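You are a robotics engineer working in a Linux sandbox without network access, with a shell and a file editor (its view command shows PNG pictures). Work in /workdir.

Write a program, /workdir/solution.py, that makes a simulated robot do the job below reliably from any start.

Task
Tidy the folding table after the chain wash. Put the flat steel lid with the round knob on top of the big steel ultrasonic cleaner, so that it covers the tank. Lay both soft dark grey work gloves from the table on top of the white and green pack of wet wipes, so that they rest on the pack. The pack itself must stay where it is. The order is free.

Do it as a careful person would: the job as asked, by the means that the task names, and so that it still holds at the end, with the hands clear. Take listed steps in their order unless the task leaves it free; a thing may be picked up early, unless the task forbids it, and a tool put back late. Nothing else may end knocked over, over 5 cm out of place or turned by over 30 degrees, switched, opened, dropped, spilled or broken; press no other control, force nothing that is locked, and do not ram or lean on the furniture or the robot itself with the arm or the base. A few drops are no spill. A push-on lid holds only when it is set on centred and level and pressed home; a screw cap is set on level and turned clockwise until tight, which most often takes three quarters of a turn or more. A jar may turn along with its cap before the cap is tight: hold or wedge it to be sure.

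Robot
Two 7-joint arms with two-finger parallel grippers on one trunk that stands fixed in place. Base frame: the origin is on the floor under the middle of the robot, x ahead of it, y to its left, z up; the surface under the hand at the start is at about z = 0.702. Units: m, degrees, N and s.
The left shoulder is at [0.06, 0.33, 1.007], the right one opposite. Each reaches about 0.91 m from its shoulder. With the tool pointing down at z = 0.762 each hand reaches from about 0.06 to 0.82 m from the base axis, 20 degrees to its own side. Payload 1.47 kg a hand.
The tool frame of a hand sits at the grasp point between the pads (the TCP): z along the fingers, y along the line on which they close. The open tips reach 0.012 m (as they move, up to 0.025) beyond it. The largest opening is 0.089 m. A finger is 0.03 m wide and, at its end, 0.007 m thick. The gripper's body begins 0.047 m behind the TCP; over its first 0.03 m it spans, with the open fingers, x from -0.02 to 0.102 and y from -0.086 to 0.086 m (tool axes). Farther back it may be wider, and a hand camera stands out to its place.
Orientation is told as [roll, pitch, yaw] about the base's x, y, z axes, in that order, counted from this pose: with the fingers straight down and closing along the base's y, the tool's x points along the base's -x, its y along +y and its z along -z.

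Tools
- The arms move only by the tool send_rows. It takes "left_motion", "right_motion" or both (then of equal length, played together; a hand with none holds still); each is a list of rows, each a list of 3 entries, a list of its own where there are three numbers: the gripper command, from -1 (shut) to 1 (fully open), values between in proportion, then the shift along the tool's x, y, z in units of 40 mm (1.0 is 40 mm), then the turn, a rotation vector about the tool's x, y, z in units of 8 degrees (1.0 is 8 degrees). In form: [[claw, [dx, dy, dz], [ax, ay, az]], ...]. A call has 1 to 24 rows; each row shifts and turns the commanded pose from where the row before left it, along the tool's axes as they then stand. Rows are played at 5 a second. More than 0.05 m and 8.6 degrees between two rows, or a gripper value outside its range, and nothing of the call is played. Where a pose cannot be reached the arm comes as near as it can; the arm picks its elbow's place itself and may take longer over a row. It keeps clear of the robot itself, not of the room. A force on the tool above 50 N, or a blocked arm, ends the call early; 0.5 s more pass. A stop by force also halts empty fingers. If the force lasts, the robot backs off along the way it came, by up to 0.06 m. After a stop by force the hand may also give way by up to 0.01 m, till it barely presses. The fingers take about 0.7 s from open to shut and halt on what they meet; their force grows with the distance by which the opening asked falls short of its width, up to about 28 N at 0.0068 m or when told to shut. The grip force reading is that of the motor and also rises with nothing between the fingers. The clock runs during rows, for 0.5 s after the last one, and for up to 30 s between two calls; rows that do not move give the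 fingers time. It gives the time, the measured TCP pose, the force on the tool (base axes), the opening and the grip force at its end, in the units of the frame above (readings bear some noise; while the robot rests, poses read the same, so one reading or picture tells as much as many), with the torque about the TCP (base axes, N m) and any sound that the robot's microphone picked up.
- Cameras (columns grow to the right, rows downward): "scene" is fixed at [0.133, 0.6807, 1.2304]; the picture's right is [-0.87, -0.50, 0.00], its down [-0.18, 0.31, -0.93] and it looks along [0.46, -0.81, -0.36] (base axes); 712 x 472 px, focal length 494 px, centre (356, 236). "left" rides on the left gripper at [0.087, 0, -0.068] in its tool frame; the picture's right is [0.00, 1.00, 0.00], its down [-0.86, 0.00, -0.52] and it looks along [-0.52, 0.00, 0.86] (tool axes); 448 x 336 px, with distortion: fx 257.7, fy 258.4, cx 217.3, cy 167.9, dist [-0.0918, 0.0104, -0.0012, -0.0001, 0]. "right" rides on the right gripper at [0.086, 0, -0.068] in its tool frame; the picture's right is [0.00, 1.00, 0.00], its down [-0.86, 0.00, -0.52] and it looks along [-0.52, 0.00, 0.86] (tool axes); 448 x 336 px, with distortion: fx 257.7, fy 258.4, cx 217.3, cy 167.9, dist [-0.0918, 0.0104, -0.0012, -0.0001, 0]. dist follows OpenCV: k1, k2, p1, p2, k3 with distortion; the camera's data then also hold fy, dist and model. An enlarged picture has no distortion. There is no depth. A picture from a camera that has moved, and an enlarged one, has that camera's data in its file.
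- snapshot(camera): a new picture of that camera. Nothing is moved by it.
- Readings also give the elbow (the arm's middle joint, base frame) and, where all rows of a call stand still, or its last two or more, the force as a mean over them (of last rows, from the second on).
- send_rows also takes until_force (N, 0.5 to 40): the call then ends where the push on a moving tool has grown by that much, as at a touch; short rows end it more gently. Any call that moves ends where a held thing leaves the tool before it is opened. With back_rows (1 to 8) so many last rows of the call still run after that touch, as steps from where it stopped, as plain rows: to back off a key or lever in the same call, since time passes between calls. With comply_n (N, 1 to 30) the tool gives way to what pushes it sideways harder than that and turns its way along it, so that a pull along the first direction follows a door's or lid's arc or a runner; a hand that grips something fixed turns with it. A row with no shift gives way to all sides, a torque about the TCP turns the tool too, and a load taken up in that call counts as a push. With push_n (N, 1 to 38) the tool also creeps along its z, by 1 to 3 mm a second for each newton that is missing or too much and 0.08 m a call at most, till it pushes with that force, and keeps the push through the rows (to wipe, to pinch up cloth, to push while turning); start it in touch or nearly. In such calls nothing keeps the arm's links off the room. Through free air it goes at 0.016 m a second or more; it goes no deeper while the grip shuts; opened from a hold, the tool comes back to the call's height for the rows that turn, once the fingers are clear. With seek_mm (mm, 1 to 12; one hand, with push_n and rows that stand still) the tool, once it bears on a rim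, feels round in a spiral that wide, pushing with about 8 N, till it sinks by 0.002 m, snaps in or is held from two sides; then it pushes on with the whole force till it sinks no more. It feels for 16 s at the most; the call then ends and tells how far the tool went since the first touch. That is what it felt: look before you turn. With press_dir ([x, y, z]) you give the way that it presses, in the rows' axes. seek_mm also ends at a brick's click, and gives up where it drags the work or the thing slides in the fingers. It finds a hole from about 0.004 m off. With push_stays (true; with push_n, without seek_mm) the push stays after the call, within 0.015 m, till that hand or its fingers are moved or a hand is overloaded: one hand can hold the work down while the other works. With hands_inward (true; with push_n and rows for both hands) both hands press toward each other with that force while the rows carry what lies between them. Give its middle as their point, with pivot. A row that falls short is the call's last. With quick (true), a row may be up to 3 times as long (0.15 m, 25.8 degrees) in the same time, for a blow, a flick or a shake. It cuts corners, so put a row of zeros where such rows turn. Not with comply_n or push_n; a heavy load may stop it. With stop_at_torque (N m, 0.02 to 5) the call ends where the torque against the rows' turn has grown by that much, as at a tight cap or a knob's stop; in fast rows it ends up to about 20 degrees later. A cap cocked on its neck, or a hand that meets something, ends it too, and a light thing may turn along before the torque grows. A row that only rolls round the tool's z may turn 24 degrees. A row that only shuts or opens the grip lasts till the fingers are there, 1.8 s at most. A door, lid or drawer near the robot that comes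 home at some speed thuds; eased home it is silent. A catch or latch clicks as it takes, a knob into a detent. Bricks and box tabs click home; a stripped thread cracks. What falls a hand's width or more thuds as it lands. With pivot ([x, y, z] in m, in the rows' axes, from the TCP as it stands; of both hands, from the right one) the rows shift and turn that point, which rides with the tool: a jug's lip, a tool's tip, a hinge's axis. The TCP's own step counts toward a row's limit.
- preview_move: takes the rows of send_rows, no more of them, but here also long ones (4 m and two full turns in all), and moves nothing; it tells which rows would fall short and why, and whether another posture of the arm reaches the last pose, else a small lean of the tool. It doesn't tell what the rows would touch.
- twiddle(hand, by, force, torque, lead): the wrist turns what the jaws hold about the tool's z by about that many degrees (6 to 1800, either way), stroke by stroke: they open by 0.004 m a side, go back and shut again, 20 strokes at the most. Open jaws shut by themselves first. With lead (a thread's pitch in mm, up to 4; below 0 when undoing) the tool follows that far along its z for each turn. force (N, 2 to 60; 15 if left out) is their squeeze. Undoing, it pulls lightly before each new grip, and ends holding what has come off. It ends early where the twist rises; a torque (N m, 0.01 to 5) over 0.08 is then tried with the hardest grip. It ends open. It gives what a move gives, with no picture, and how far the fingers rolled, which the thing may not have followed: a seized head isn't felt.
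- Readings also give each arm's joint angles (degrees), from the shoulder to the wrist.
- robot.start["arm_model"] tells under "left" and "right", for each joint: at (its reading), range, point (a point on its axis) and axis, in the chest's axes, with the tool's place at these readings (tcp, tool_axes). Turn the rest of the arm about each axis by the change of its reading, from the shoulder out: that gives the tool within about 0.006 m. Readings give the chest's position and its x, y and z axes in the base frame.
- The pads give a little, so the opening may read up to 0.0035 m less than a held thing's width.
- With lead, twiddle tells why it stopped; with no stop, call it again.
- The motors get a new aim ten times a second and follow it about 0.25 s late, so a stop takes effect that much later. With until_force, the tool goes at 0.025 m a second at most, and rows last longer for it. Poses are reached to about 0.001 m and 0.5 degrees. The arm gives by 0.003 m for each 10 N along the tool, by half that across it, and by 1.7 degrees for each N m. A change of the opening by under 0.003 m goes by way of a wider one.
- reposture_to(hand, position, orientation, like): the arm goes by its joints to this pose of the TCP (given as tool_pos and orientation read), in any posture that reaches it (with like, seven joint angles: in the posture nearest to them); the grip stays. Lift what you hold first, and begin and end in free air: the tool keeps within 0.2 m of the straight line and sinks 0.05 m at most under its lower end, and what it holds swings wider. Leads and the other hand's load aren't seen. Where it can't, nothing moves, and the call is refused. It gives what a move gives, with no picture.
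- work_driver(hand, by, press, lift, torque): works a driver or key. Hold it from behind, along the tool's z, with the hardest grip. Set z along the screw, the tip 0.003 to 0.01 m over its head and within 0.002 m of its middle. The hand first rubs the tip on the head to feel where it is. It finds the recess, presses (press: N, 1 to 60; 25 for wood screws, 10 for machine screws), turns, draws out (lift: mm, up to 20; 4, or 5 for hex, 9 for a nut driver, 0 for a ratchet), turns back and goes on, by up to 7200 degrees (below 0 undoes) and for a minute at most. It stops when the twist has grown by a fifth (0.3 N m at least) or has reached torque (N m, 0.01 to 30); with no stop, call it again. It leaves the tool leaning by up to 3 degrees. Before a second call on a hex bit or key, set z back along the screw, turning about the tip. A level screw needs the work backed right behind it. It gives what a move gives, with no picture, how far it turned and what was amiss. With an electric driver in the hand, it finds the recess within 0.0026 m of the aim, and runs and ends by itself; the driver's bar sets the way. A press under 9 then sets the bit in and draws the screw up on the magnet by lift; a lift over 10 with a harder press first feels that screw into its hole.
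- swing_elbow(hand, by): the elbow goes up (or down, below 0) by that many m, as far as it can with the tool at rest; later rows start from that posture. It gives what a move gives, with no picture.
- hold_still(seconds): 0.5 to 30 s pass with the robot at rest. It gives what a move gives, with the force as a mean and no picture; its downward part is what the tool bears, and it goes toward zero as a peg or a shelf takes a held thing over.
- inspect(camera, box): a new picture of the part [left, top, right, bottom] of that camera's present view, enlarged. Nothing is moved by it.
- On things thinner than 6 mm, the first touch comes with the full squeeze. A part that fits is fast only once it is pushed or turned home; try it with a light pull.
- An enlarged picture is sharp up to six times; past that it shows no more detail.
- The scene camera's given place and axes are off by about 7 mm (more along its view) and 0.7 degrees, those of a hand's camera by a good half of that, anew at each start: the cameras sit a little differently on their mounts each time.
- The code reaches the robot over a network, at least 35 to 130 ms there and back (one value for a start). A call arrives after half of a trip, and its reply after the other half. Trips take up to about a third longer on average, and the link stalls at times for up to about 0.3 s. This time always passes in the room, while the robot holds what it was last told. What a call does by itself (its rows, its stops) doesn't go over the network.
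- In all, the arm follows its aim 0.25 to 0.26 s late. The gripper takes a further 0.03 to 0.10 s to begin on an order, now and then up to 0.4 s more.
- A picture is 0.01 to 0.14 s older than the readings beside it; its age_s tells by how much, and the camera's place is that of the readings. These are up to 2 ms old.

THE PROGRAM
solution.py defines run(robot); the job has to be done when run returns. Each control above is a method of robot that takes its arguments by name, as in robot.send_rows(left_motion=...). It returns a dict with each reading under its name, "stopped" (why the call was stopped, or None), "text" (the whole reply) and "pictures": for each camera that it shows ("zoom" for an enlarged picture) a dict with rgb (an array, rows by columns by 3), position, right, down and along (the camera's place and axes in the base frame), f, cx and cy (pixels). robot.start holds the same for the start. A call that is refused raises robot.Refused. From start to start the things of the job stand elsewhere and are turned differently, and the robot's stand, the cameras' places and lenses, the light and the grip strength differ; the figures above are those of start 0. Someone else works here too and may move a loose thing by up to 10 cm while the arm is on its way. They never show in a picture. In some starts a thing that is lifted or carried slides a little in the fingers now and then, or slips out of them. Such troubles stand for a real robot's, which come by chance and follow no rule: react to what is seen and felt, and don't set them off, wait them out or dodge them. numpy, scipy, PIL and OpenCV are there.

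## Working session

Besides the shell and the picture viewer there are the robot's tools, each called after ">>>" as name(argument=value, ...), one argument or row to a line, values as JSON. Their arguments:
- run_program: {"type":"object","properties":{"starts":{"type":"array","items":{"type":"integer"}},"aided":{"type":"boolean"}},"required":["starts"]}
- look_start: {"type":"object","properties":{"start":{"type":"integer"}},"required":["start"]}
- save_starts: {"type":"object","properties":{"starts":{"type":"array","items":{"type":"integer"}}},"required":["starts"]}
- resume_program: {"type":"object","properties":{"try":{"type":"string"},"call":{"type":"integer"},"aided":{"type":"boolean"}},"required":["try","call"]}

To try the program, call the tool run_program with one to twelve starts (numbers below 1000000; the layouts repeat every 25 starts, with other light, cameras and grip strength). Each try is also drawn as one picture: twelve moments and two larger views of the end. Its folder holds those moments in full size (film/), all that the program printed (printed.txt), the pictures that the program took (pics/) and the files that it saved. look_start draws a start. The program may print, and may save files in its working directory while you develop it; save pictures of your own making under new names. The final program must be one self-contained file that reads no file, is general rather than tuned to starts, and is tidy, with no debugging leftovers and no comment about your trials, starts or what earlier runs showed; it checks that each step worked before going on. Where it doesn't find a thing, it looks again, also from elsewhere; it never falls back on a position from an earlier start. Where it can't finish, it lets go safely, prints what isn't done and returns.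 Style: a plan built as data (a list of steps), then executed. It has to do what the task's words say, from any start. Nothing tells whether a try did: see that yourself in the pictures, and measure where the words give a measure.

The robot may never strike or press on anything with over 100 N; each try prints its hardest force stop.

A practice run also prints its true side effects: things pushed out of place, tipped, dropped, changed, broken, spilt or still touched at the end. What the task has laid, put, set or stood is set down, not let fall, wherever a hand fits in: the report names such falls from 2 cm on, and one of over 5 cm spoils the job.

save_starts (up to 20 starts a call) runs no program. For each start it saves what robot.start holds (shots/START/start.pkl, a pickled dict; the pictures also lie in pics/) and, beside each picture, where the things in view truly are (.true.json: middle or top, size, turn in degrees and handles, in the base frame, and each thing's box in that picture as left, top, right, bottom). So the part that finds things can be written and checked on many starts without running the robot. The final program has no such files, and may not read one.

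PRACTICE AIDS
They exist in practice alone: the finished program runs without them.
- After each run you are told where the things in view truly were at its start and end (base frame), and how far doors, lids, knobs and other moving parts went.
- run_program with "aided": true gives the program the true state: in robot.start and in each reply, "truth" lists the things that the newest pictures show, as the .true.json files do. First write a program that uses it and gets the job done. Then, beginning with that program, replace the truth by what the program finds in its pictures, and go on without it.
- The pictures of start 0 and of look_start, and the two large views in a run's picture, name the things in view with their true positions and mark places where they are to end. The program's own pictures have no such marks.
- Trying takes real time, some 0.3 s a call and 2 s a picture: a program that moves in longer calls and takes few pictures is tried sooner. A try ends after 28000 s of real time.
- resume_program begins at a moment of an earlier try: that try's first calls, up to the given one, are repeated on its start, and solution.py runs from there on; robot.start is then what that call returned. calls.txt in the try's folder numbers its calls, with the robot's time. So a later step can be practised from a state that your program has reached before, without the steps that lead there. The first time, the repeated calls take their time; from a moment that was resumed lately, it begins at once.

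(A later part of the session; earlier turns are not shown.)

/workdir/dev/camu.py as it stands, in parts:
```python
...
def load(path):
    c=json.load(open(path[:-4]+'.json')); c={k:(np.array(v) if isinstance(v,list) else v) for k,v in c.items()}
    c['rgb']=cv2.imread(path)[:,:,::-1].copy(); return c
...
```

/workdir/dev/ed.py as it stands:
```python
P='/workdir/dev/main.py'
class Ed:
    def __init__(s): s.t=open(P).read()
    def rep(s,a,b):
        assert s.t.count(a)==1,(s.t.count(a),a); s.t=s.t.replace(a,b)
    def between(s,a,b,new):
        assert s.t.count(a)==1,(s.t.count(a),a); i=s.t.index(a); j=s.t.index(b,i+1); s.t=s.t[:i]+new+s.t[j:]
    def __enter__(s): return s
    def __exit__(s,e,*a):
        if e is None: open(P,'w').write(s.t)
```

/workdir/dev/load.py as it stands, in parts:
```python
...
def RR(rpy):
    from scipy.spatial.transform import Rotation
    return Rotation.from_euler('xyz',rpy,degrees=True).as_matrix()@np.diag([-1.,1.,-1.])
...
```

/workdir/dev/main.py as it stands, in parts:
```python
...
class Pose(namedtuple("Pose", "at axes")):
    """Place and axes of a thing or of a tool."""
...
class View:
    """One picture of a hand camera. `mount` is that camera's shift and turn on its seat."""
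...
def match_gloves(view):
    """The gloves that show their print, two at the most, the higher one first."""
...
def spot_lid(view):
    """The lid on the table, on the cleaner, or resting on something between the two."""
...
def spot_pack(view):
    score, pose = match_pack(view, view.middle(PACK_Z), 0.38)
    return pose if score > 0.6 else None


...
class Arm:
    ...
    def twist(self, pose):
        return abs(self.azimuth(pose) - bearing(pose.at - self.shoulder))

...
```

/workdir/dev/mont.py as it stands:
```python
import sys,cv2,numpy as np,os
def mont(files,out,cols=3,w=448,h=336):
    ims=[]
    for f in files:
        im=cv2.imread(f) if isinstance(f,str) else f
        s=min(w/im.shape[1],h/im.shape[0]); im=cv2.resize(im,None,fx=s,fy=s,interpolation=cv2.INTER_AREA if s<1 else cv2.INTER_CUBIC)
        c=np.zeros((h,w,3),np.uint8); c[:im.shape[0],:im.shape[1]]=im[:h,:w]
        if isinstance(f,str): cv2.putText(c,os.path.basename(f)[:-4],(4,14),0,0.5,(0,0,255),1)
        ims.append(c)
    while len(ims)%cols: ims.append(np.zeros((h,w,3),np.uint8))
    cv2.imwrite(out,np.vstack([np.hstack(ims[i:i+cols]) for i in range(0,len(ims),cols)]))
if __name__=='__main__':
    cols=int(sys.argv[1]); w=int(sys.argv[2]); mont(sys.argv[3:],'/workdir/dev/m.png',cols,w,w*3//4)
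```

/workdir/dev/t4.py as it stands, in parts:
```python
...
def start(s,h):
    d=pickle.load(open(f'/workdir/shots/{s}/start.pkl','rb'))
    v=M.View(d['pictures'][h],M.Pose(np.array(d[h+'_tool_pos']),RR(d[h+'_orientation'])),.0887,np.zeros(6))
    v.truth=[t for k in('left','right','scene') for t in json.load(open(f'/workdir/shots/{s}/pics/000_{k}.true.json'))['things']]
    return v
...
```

```bash
cd /workdir; sed -n 830,1260p dev/main.py
```

```text
    def find_lid(self):
        rough = self.search(self.right, spot_lid, "the lid", LID_Z, [self.lid.at] if self.lid else [])
        on_cleaner = rough.at[2] > RIM_Z - 0.05
        view = self.view_of_tank() if on_cleaner else self.look_at(self.right, rough.at, 0, 0.38)
        self.lid = self.follow_lid(view, rough, FREE, 0.012)

    @staticmethod
    def follow_lid(view, expected, spread, slack=0.008):
        lid = fit_outline(view, LID_EDGES, expected, spread, slack)
        if not is_lid(view, lid):
            raise Trouble("the lid is not where it was")
        return lid

    def choose_knob_grip(self):
        """The most upright grip, in the lid's axes, with which the hand reaches both the lid and the cleaner."""
        arm, options = self.right, []
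        for turn, seat in product(range(0, 360, 5), self.seats()):
            for tilt in range(16, 48, 2):
                grip = Pose(KNOB + 0.012 * UP - 0.004 * heading(turn), lean(turn, tilt))
                take, put = self.lid.carrying(grip), seat.carrying(grip)
                if max(arm.twist(take), arm.twist(put)) > 140:
                    break
                if all(arm.reaches(end.shifted(rise * UP)) for end in (put, take) for rise in (0.06, 0)):
                    crowding = max(0.0, 0.025 - self.gap([take], hand_points(KNOB_OPENING)))
                    options.append((tilt + 0.15 * arm.twist(take) + 0.03 * arm.twist(put) + 1500 * crowding, grip, seat))
                    break
        if not options:
            raise Trouble("the lid is out of reach")
        return min(options, key=lambda option: option[0])[1:]

    def grasp_lid(self):
        arm = self.right
        grip, self.seat = self.choose_knob_grip()
        self.travel(arm, self.lid.carrying(grip).shifted(0.06 * UP), opening=KNOB_OPENING)
        self.lid = self.follow_lid(arm.look(), self.lid, NEAR)
        grasp = self.lid.carrying(grip)
        arm.move(grasp.shifted(0.035 * UP), step=0.02)
        arm.feel(grasp)
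        self.lid = self.follow_lid(arm.look(), self.lid, NEAR)
        if np.linalg.norm(self.lid.carrying(grip).at - arm.pose.at) > 0.005:
            raise Trouble("the fingers are not round the knob")
        arm.grip(0)
        self.check_knob_held()
        self.held_lid = arm.pose.inverse().carrying(self.lid)
        arm.taken_from, arm.load = arm.pose, self.held_lid.out(LID_LOAD)

    def check_knob_held(self):
        if abs(self.right.width - KNOB_WIDTH) > 0.007:
            raise Trouble("the knob is not between the fingers")

    def place_for_hand(self, rise):
        """See how the lid now sits in the fingers; give the hand's pose that holds it `rise` above its seat."""
        self.check_knob_held()
        arm = self.right
        lid = fit_held_lid(arm.look(), arm.pose.carrying(self.held_lid))
        if lid is not None:
            self.held_lid = arm.pose.inverse().carrying(lid)
            home = self.seat.carrying(self.held_lid.inverse())
            if arm.reaches(home):
                return home.shifted(rise * UP)
        raise Trouble("the lid has shifted too far in the fingers")

    def carry_lid(self):
        arm = self.right
        arm.move(arm.pose.shifted(0.04 * UP), step=0.015)
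        goal = self.place_for_hand(0.05)
        arm.move(arm.pose.shifted(np.clip(goal.at[2] - arm.pose.at[2], 0, 0.15) * UP), step=0.03)
        self.travel(arm, goal, step=0.03)

    def seat_lid(self):
        arm = self.right
        arm.move(self.place_for_hand(0.017), step=0.008)
        home = self.place_for_hand(0.0)
        arm.move(home.shifted(0.015 * UP), step=0.005)
        arm.feel(home.shifted(-0.005 * UP), step=0.0015)
        for radius in 0.003, 0.0055:
            if arm.pose.at[2] > home.at[2] + 0.002:
                self.ease_in(radius)
        arm.release(KNOB_OPENING)
        arm.move(arm.pose.shifted(0.04 * UP - 0.03 * arm.pose.axes[:, 2]), step=0.02)

    def ease_in(self, radius):
        """Circle under a light push till the lid's recess drops into the tank."""
        here = self.right.pose
        circle = [here.nudged(np.r_[radius * min(1, k / 12) * heading(52 * k), 0, 0, 6 * radius * math.sin(1.3 * k)])
                  for k in range(21)]
        self.right.play([here, *circle, here, here], push_n=3, comply_n=4, press_dir=(-UP @ here.axes).tolist())

    def lid_is_seated(self):
        if self.held_lid is None:
            return False
        view = self.view_of_tank()
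        lid = fit_outline(view, LID_EDGES, self.seat, FREE, 0.012)
        if not is_lid(view, lid):
            return False
        self.lid, offset = lid, self.seat.into(lid.at)
        return np.linalg.norm(offset[:2]) < 0.005 and offset[2] < 0.003 and lid.slope < 1.3

    # The gloves

    def on_pack(self, glove):
        middle = self.pack.into(glove.out([0.01, 0, 0]))
        return middle[2] > -0.005 and bool(np.all(np.abs(middle[:2]) < PACK_HALF - [0.06, 0.022]))

    def gloves_are_laid(self):
        """Look down on the pack and the table round it. One glove may hide the other's print."""
        view = self.look_at(self.left, self.pack.at, 0, 0.33)
        gloves = match_gloves(view)
        score, pack = match_pack(view, self.pack.at, 0.25)
        covered = any(glove.at[2] > PACK_Z - 0.02 for glove in gloves)
        if score > 0.6 and not covered or score > 0.45 and np.linalg.norm(pack.at - self.pack.at) > 0.02:
            self.pack = pack
        self.laid = [glove for glove in gloves if self.on_pack(glove)]
        if len(gloves) == len(self.laid) == 1:
            return gloves[0].at[2] > PACK_Z + 1.85 * GLOVE_THICKNESS or covered_share(view, self.pack) > 0.7
        return len(self.laid) == 2

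    def spot_loose_glove(self, view):
        """The highest glove that is not on the pack; places that a close look has not borne out come last."""
        loose = [glove for glove in match_gloves(view) if not self.on_pack(glove)]
        return min(loose, default=None,
                   key=lambda glove: sum(np.linalg.norm(glove.at - place) < 0.03 for place in self.doubted))

    def find_glove(self):
        """Two close views of the print give a glove's place, height and slope, and its trim gives the cuff."""
        arm, views = self.left, []
        near = [self.glove.at] if self.glove else []
        glove = self.search(arm, self.spot_loose_glove, "a glove that is not on the pack", TABLE_Z, near)
        for distance, tilt in (0.27, 28), (0.23, 2):
            views.append(self.look_at(arm, glove.out([-0.045, 0, 0]), glove.yaw, distance, tilt))
            gloves = match_gloves(views[-1])
            close = [seen for seen in gloves if np.linalg.norm(seen.at - glove.at) < 0.06]
            if not close:
                self.doubted.append(glove.at)
                raise Trouble("the glove is not where it was")
            glove = close[0]
        self.beside = [other for other in gloves if other is not glove and other.at[2] > glove.at[2] - 0.008]
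        glove = fit_print(views, glove)
        sloping = fit_print(views, glove, tilting=True)
        self.glove = glove = sloping if sloping.slope > 10 else glove
        if not all(shows_print(view, glove, LEAST_LIKENESS) for view in views):
            raise Trouble("the views of the glove do not agree")
        cuff = Pose(glove.out([-CUFF_TO_PRINT, 0, 0]), glove.axes)
        self.cuff = match_trim(views[-1], cuff) or cuff

    def choose_cuff_grip(self, cuff):
        """The hand's pose across a cuff that stays clearest of the things round it, and its gap to them.

        The cuff arches up best under upright fingers on the bare table, and under leaning ones on another glove.
        """
        arm, body, options = self.left, hand_points(FULL_OPENING), []
        on_table = cuff.at[2] < TABLE_Z + 1.4 * GLOVE_THICKNESS
        depths, tilts = ((0, 0.004), (0, -5)) if on_table else ((-0.003, 0, -0.006), (9, 12, 5))
        for depth, (turn, aside), tilt in product(depths, CUFF_LEEWAY, tilts):
            axes = cuff.axes @ lean(turn, tilt)
            tips = cuff.out([CUFF_DEPTH + depth, aside, -GLOVE_THICKNESS])
            tips[2] = max(tips[2], TABLE_Z) + 0.014 * math.sin(math.radians(abs(tilt)))
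            pose = Pose(tips - tip_reach(FULL_OPENING) * axes[:, 2], axes)
            if arm.reaches(pose) and arm.reaches(pose.shifted(0.09 * UP)) and arm.twist(pose) < 165:
                gap = self.gap([pose.shifted(0.008 * UP), pose.shifted(0.04 * UP)], body[body[:, 2] > 0])
                gap = min(gap, self.gap([pose, pose.shifted(0.04 * UP)], body[body[:, 2] <= 0]))
                repeats = sum(np.linalg.norm(pose.out(body) - other.out(body), axis=1).max() < 0.015
                              for other in self.blocked_grips)
                merit = (min(gap, 0.007) - 0.0006 * abs(turn) - 0.0006 * abs(tilt - tilts[0])
                         - 0.4 * abs(depth - depths[0]) - 0.6 * abs(aside) - 0.004 * repeats)
                options.append((merit, pose, gap))
        if not options:
            raise Trouble("the glove is out of reach")
        return max(options, key=lambda option: option[0])[1:]

    def choose_drag(self):
        """The pose of the shut hand on the wrist of the glove, and the shortest shift that frees the cuff."""
        arm, cuff, options = self.left, self.cuff, []
        shut, wide = hand_points(0), hand_points(FULL_OPENING)
        wrist = np.r_[cuff.out([CUFF_DEPTH, 0, 0])[:2], TABLE_Z + 0.013]
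        back = grid(0.07, 0.04, 0.02) + [0.065, 0, 0]
        for distance, way in product((0.03, 0.05, 0.07, 0.09, 0.12), range(90, 271, 15)):
            shift = distance * heading(cuff.yaw + way)
            room = min(0.015, self.gap([Pose(wrist + shift, lean(cuff.yaw + turn, 0)) for turn in (-8, 8)], wide))
            rubbing = min(0.0, self.gap([cuff.shifted(shift)], back) + 0.005)
            straying = max(0.0, np.linalg.norm((cuff.out([0.1, 0, 0]) + shift - self.rim.at)[:2]) - 0.4)
            merit = room + 0.5 * rubbing - 0.2 * straying - 0.08 * distance
            for turn in 0, -45, 45, -90, 90:
                axes = lean(cuff.yaw + turn, 0)
                pose = Pose(cuff.out([0.05, 0, 0]) - tip_reach(0) * axes[:, 2], axes)
                ends = [pose.shifted(-0.005 * UP), pose.shifted(shift - 0.005 * UP), pose.shifted(0.06 * UP)]
                if all(map(arm.reaches, ends)) and arm.twist(pose) < 150:
                    crowding = min(0.0, self.gap(ends, shut) - 0.01)
                    options.append((merit + 2 * crowding - 1e-5 * abs(turn), pose, shift))
        if not options:
            raise Trouble("the glove is out of reach")
        return max(options, key=lambda option: option[0])[1:]

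    def make_room(self):
        """Where the open hand does not fit round the cuff, drag the glove to a freer place with shut finger tips."""
        arm = self.left
        for _ in range(2):
            if self.choose_cuff_grip(self.cuff)[1] > 0.003 and len(self.blocked_grips) < 2:
                return
            contact, shift = self.choose_drag()
            arm.grip(0)
            self.travel(arm, contact.shifted(0.03 * UP), step=0.025)
            arm.move(contact.shifted(0.008 * UP), step=0.008)
            if not arm.feel(contact.shifted(-0.012 * UP), force=2, step=0.001):
                raise Trouble("the glove is not where it was")
            here = arm.pose
            arm.play([here, here, *arm.path([here.shifted(shift)], 0.005)], push_n=5)
            arm.move(arm.pose.shifted(0.06 * UP), step=0.02)
            self.blocked_grips = []
            self.find_glove()

    def straddle_cuff(self):
        """Lower the open fingers to both sides of the cuff. From there the print gives its height exactly."""
        arm = self.left
        grasp, gap = self.choose_cuff_grip(self.cuff)
        if gap < -0.005:
            raise Trouble("the glove lies too close to other things")
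        self.travel(arm, grasp.shifted(0.04 * UP), step=0.025, opening=FULL_OPENING)
        arm.feel(grasp.shifted(0.007 * UP), force=2.5)
        view = arm.look()
        glove = fit_print([view], self.glove)
        shift = glove.at - self.glove.at
        if not shows_print(view, glove, 0.45) or np.any(np.abs(shift) > [0.007, 0.007, 0.011]):
            raise Trouble("the glove is not where it was")
        bottom = self.cuff.out([CUFF_DEPTH, 0, -GLOVE_THICKNESS])[2]
        on_table = bottom + shift[2] < TABLE_Z + 0.005
        goal = grasp.shifted(((TABLE_Z if on_table else bottom + shift[2]) - max(bottom, TABLE_Z)) * UP)
        arm.feel(goal.shifted(-(DIP + self.deeper) * UP), force=2.5, step=0.0015)
        if arm.pose.at[2] > goal.at[2] + 0.004 + 0.001 * len(self.blocked_grips):
            self.blocked_grips.append(grasp)
            raise Trouble("the fingers met something above the cuff")
        self.skew = wrap(grasp.yaw - glove.yaw)

    def choose_sweep(self):
        """How far the hand moves aside as it shuts: one finger rests, the other sweeps the cuff away from things."""
        start, options = self.left.pose, []
        rooms = [min(0.06, self.gap([start.shifted(-GLOVE_THICKNESS * UP)], finger_points(FULL_OPENING, side)))
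                 for side in (-1, 1)]
        side = np.sign(rooms[1] - rooms[0] + 0.01 * self.sway)
        for share in 1.0, 0.75, 0.5, 0.25, 0.0:
            end = start.shifted(start.axes @ [0, 0.038 * side * share, -0.02])
            options.append((min(0.005, self.gap([end], hand_points(0.012))) + 0.001 * share, side * share))
        return max(options)[1]

    def pinch_cuff(self):
        """Shut the fingers while their tips sink. They drag the cuff's edges down, so it arches up between the pads."""
        arm = self.left
        start, sweep = arm.pose, self.choose_sweep()
        arm.last_open = start
        openings = [FULL_OPENING, 0.08, 0.072, 0.064, 0.056, 0.046, 0.035, 0.024, 0.012, 0, 0, 0]
        heights = np.interp(openings, (0.056, 0.08), (0, DIP))
        arm.play([start.shifted(height * UP + start.axes @ [0, sweep * (FULL_OPENING - max(opening, 0.012)) / 2,
                                                            tip_reach(FULL_OPENING) - tip_reach(opening)])
                  for opening, height in zip(openings, heights)], openings)
        if not FOLDED_CUFF[0] < arm.width < FOLDED_CUFF[1] or arm.lift > 9:
            self.sway *= -1
            self.deeper = min(self.deeper + DIP, 3 * DIP) if arm.width < FOLDED_CUFF[0] else 0.0
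            arm.move(arm.pose.shifted(0.003 * UP))
            raise Trouble("the cuff has not arched up between the fingers")
        arm.taken_from, arm.load = arm.pose, GLOVE_LOAD @ lean(0, 8)

    def lift_glove(self):
        arm = self.left
        for rise in 0.025, 0.055:
            arm.move(arm.pose.shifted(rise * UP), step=0.018)
            if arm.width < 0.007:
                raise Trouble("the cuff is sliding out of the fingers")
        self.blocked_grips, self.beside, self.deeper = [], [], 0.0

    def beds(self, end, side):
        """Poses of the hand that lay a glove on one half of the pack, each with its cost and the glove's middle."""
        arm, body, options = self.left, hand_points(FULL_OPENING), []
        along = Pose.level(*self.pack.at, self.pack.yaw + end)
        for aside, tilt in product(np.arange(0.04, -0.02, -0.005), (15, 8)):
            start, middle = along.out([[-0.11, side * aside, 0], [0, side * (0.022 + 0.2 * aside), 0]])
            bed = Pose.level(*start, bearing(middle - start))
            pose = Pose(bed.out([CUFF_DEPTH - 0.004, 0, 0.0265]), lean(bed.yaw + self.skew, tilt))
            if arm.reaches(pose) and arm.reaches(pose.shifted(0.12 * UP)) and arm.twist(pose) < 150:
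                crowding = max(0.0, 0.014 - self.gap([pose.shifted(0.05 * UP)], body))
                options.append((4 * crowding + 0.5 * (0.04 - aside) + 0.0002 * (15 - tilt), pose, middle))
        return options

    def choose_bed(self):
        """The first glove takes the more cramped half, so that the second one has room beside it."""
        halves = {(end, side): self.beds(end, side) for end, side in product((0, 180), (-1, 1))}
        options = []
        for (end, side), beds in halves.items():
            other_half = min([0.05] + [bed[0] for bed in halves[end, -side]])
            for cost, pose, middle in beds:
                cost += 0.00005 * abs(self.left.azimuth(pose) - self.left.azimuth(self.left.pose))
                for glove in self.laid:
                    apart = abs((self.pack.into(glove.at) - self.pack.into(middle))[1])
                    cost += 1.5 * max(0.0, 0.06 - apart) + 0.01 * (abs(wrap(glove.yaw - pose.yaw)) > 90)
                options.append((cost if self.laid else cost + 2 * other_half + 0.001 * side, pose))
        if not options:
            raise Trouble("the pack is out of reach")
        return min(options, key=lambda option: option[0])[1]

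    def lay_glove(self):
        arm = self.left
        release = self.choose_bed()
        self.travel(arm, release.shifted(0.11 * UP), step=0.03)
        arm.move(release.shifted(0.05 * UP), step=0.02)
        if arm.feel(release, force=2.5):
            arm.move(arm.pose.shifted(0.004 * UP), step=0.002)
        if arm.width < 0.002:
            raise Trouble("the cuff has slipped out of the fingers")
        arm.release(FULL_OPENING)
        arm.move(arm.pose.shifted(0.09 * UP), step=0.015)


# ------------------------------------------------------------------ the plan

Task = namedtuple("Task", "name arm goal steps tries vital", defaults=[2, False])


def make_plan(job):
    """The tasks in their order. One whose goal already holds is only checked, as the lid is at the end."""
    left, right = job.left, job.right
    put_lid = Task("put the lid on the cleaner", right, job.lid_is_seated,
                   [job.find_lid, job.grasp_lid, job.carry_lid, job.seat_lid], 7)
    lay_gloves = Task("lay both gloves on the pack", left, job.gloves_are_laid,
                      [job.find_glove, job.make_room, job.straddle_cuff, job.pinch_cuff, job.lift_glove, job.lay_glove],
                      14)
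    park_left = Task("take the left hand away", left, left.is_parked, [partial(job.park, left)])
    park_right = Task("take the right hand away", right, right.is_parked, [partial(job.park, right)])
    return [
        Task("find the pack", left, lambda: job.pack, [job.find_pack]),
        park_left,
        Task("calibrate the right camera", right, lambda: right.mount.any(), [job.calibrate_right_camera], 3),
        Task("find the cleaner", right, lambda: job.rim, [job.find_cleaner], 3, vital=True),
        put_lid,
        park_right,
        Task("calibrate the left camera", left, lambda: left.mount.any(), [job.calibrate_left_camera]),
        Task("find the pot", left, lambda: job.pot, [job.find_pot]),
        Task("find the pack", left, lambda: job.pack, [job.find_pack], vital=True),
        lay_gloves,
        park_left,
        put_lid,
        park_right,
    ]


def back_off(job, task):
    """Let go and rise; tell whether the hand came free."""
    for _ in range(3):
        try:
            job.recover(task.arm)
            return True
        except Trouble as trouble:
            print(f"{task.name}: while letting go, {trouble}")
    return False


def carry_out(job, task):
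    """Go through a task's steps till its goal is seen to hold."""
    for tries_left in range(task.tries, -1, -1):
        try:
            if task.goal():
                return True
            for step in task.steps if tries_left else []:
                step()
        except Trouble as trouble:
            print(f"{task.name}: {trouble}")
            if not back_off(job, task):
                break
    return False


def run(robot):
    job = Job(robot)
    plan = make_plan(job)
    done = {task.name: False for task in plan}
    for task in plan:
        done[task.name] = carry_out(job, task)
        if task.vital and not done[task.name]:
            break
    if all(done.values()):
        print("The lid covers the tank and both gloves lie on the pack.")
    else:
        print("Not done: " + "; ".join(name for name in done if not done[name]))
```

```bash
cd /workdir/dev; cp main.py main_v8.py; python - <<'E'
from ed import Ed
with Ed() as e:
    e.rep("""                    options.append((tilt + 0.15 * arm.twist(take) + 0.03 * arm.twist(put) + 1500 * crowding, grip, seat))
""","""                    cost = tilt + 0.15 * arm.twist(take) + 0.03 * arm.twist(put) + 1500 * crowding
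                    options.append((cost, grip, seat))
""")
E
awk 'length>120{print FILENAME": "FNR": "length}' main.py
python - <<'E'
import ast,collections,re
src=open('/workdir/dev/main.py').read()
t=ast.parse(src)
defs=set()
for n in ast.walk(t):
    if isinstance(n,(ast.FunctionDef,ast.ClassDef)): defs.add(n.name)
    if isinstance(n,ast.alias): defs.add((n.asname or n.name).split('.')[0])
for n in t.body:
    if isinstance(n,ast.Assign):
        for x in ast.walk(n.targets[0]):
            if isinstance(x,ast.Name): defs.add(x.id)
for d in sorted(defs):
    c=len(re.findall(r'\b'+d+r'\b',src))
    if c<2: print('unused',d)
# unused locals
for f in ast.walk(t):
    if isinstance(f,ast.FunctionDef):
        st={x.id for x in ast.walk(f) if isinstance(x,ast.Name) and isinstance(x.ctx,ast.Store)}|{a.arg for a in f.args.args}
        ld={x.id for x in ast.walk(f) if isinstance(x,ast.Name) and isinstance(x.ctx,ast.Load)}
        u=st-ld-{'_','self'}
        if u: print(f.name,u)
attrs=set(re.findall(r'self\.(\w+)',src))
for a in attrs:
    if len(re.findall(r'\.'+a+r'\b',src))<2 and ('def '+a) not in src: print('attr',a)
E
cat load.py; cat mk.sh; ls ../shots/500
```

```text
unused run
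attr top
attr radius
attr half
import pickle,glob,sys,json,cv2,numpy as np
sys.path.insert(0,'/workdir/dev')
from mont import mont
def RR(rpy):
    from scipy.spatial.transform import Rotation
    return Rotation.from_euler('xyz',rpy,degrees=True).as_matrix()@np.diag([-1.,1.,-1.])
def ld(M,f,mount=None):
    d=pickle.load(open(f,'rb')); h=d['cam']; r=d['read']
    v=M.View(d['pic'],M.Pose(np.array(r[h+'_tool_pos']),RR(r[h+'_orientation'])),r[h+'_gripper_width'],d.get('mount',np.zeros(6)) if mount is None else mount)
    v.truth=d.get('truth',[]); v.tag=d['tag']; v.read=r; v.cam=h; v.file=f
    return v
def tr(v,name): return [t for t in v.truth if t['name']==name]
def draw(v,edges=None,pose=None,s=2):
    im=v.rgb[:,:,::-1].astype(np.uint8).copy(); im[v.clear==0]=im[v.clear==0]//2+np.array([60,0,0],np.uint8)
    im=cv2.resize(im,None,fx=s,fy=s,interpolation=cv2.INTER_CUBIC)
    if edges is not None:
        for u in v.pixels(pose.out(edges[:,:3])):
            cv2.circle(im,tuple(((u+.5)*s-.5).round().astype(int).tolist()),1,(0,0,255),-1)
    return im
#!/bin/bash
cd /workdir/dev; cat main.py wrap.py $1 > ../solution.py; python -m pyflakes main.py 2>/dev/null; python -c "import ast;ast.parse(open('../solution.py').read())"
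pics
start.pkl
```

```bash
cd /workdir/dev; cat > t30.py <<'E'
import sys,pickle,json,glob,numpy as np,time
from load import *
import main as M
from multiprocessing import Pool
def one(n):
    s=pickle.load(open(f'/workdir/shots/{n}/start.pkl','rb'))
    out=f'{n}'
    for h in ('left','right'):
        v=M.View(s['pictures'][h],M.Pose(np.array(s[h+'_tool_pos']),RR(s[h+'_orientation'])),s[h+'_gripper_width'],np.zeros(6))
        tj=json.load(open(glob.glob(f'/workdir/shots/{n}/pics/*{h}*.true.json')[0]))
        T=tj if isinstance(tj,list) else tj.get('things',tj)
        def err(p,key):
            c=[t for t in T if key in t['name']]
            if p is None: return '  -  ' if c else ' n/a '
            if not c: return 'FALSE'
            return '%5.0f'%(1000*min(np.linalg.norm(np.array(t.get('middle',t.get('top')))[:2]-p.at[:2]) for t in c))
        out+=f' | {h[0]} mean {v.rgb.mean():3.0f}'
        if h=='left':
            out+=' pack'+err(M.spot_pack(v),'wipe')+' gl '+','.join(err(g,'glove') for g in M.match_gloves(v))
        else:
            out+=' lid'+err(M.spot_lid(v),'lid')
    return out
if __name__=='__main__':
    tj=json.load(open(glob.glob('/workdir/shots/500/pics/*left*.true.json')[0])); print(str(tj)[:600])
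    with Pool(4) as p:
        for o in p.map(one,range(500,520)): print(o)
E
timeout 550 python t30.py
```

```text
{'time_s': 0.0, 'things': [{'name': 'steel lid', 'centre': [0.658, -0.3, 0.716], 'size': [0.171, 0.326, 0.028], 'yaw': -90.0, 'tilt': 0, 'foot_top_z': [0.702, 0.73], 'handles': [[0.658, -0.3, 0.727]], 'box': [-25, 112, 63, 215]}, {'name': 'cleaner rim', 'top': [0.768, -0.011, 0.964], 'size': [0.32, 0.176], 'yaw': -88.0}, {'name': 'work glove', 'centre': [0.556, 0.254, 0.726], 'corners': [[0.607, 0.349, 0.72], [0.546, 0.367, 0.724], [0.516, 0.151, 0.727], [0.579, 0.149, 0.723]], 'top_z': 0.737, 'box': [178, 115, 277, 158]}, {'name': 'wet wipes pack', 'centre': [0.558, 0.006, 0.744], 'size': [0.multiprocessing.pool.RemoteTraceback: 
"""
Traceback (most recent call last):
  File "/workdir/dev/t30.py", line 19, in one
    out+=' pack'+err(M.spot_pack(v),'wipe')+' gl '+','.join(err(g,'glove') for g in M.match_gloves(v))
                 ~~~^^^^^^^^^^^^^^^^^^^^^^^
  File "/workdir/dev/t30.py", line 16, in err
    return '%5.0f'%(1000*min(np.linalg.norm(np.array(t.get('middle',t.get('top')))[:2]-p.at[:2]) for t in c))
                         ~~~^^^^^^^^^^^^^^^^^^^^^^^^^^^^^^^^^^^^^^^^^^^^^^^^^^^^^^^^^^^^^^^^^^^^^^^^^^^^^^^^
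  File "/workdir/dev/t30.py", line 16, in <genexpr>
    return '%5.0f'%(1000*min(np.linalg.norm(np.array(t.get('middle',t.get('top')))[:2]-p.at[:2]) for t in c))
                                            ~~~~~~~~~~~~~~~~~~~~~~~~~~~~~~~~~~~~~~^^^^
IndexError: too many indices for array: array is 0-dimensional, but 1 were indexed
"""

The above exception was the direct cause of the following exception:

Traceback (most recent call last):
  File "/workdir/dev/t30.py", line 26, in <module>
    for o in p.map(one,range(500,520)): print(o)
             ~~~~~^^^^^^^^^^^^^^^^^^^^
IndexError: too many indices for array: array is 0-dimensional, but 1 were indexed
```

```bash
cd /workdir/dev; sed -i "s/t.get('middle',t.get('top'))/t.get('centre',t.get('top'))/; s/; print(str(tj)\[:600\])//" t30.py; timeout 550 python t30.py
```

```text
500 | l mean  88 pack    9 gl     8 | r mean  96 lid    5
501 | l mean 100 pack    2 gl     6 | r mean 119 lid    5
502 | l mean 102 pack    6 gl     4 | r mean 101 lid    5
503 | l mean  82 pack    2 gl     8 | r mean  70 lid    8
504 | l mean  77 pack    2 gl    11 | r mean 107 lid    4
505 | l mean  90 pack    2 gl     8 | r mean  95 lid    5
506 | l mean  85 pack    9 gl     5 | r mean  90 lid   11
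507 | l mean 100 pack    3 gl     6 | r mean  86 lid   10
508 | l mean  92 pack    5 gl    10 | r mean  96 lid    9
509 | l mean  73 pack    4 gl    12 | r mean  97 lid    8
510 | l mean  92 pack    1 gl     8 | r mean  92 lid    5
511 | l mean  76 pack    6 gl    22 | r mean  96 lid    8
512 | l mean  88 pack    8 gl    15 | r mean  89 lid    7
513 | l mean 103 pack    6 gl    16 | r mean  85 lid    2
514 | l mean  78 pack    4 gl     3 | r mean  89 lid   10
515 | l mean  91 pack    4 gl    11 | r mean  85 lid    2
516 | l mean  93 pack    2 gl     5 | r mean  82 lid    3
517 | l mean  94 pack    9 gl     1 | r mean  90 lid    4
518 | l mean  87 pack    7 gl     6 | r mean  77 lid    9
519 | l mean  93 pack   15 gl     5 | r mean  86 lid    6
```

```bash
cd /workdir; cp dev/main.py solution.py
```

```text
(no output)
```

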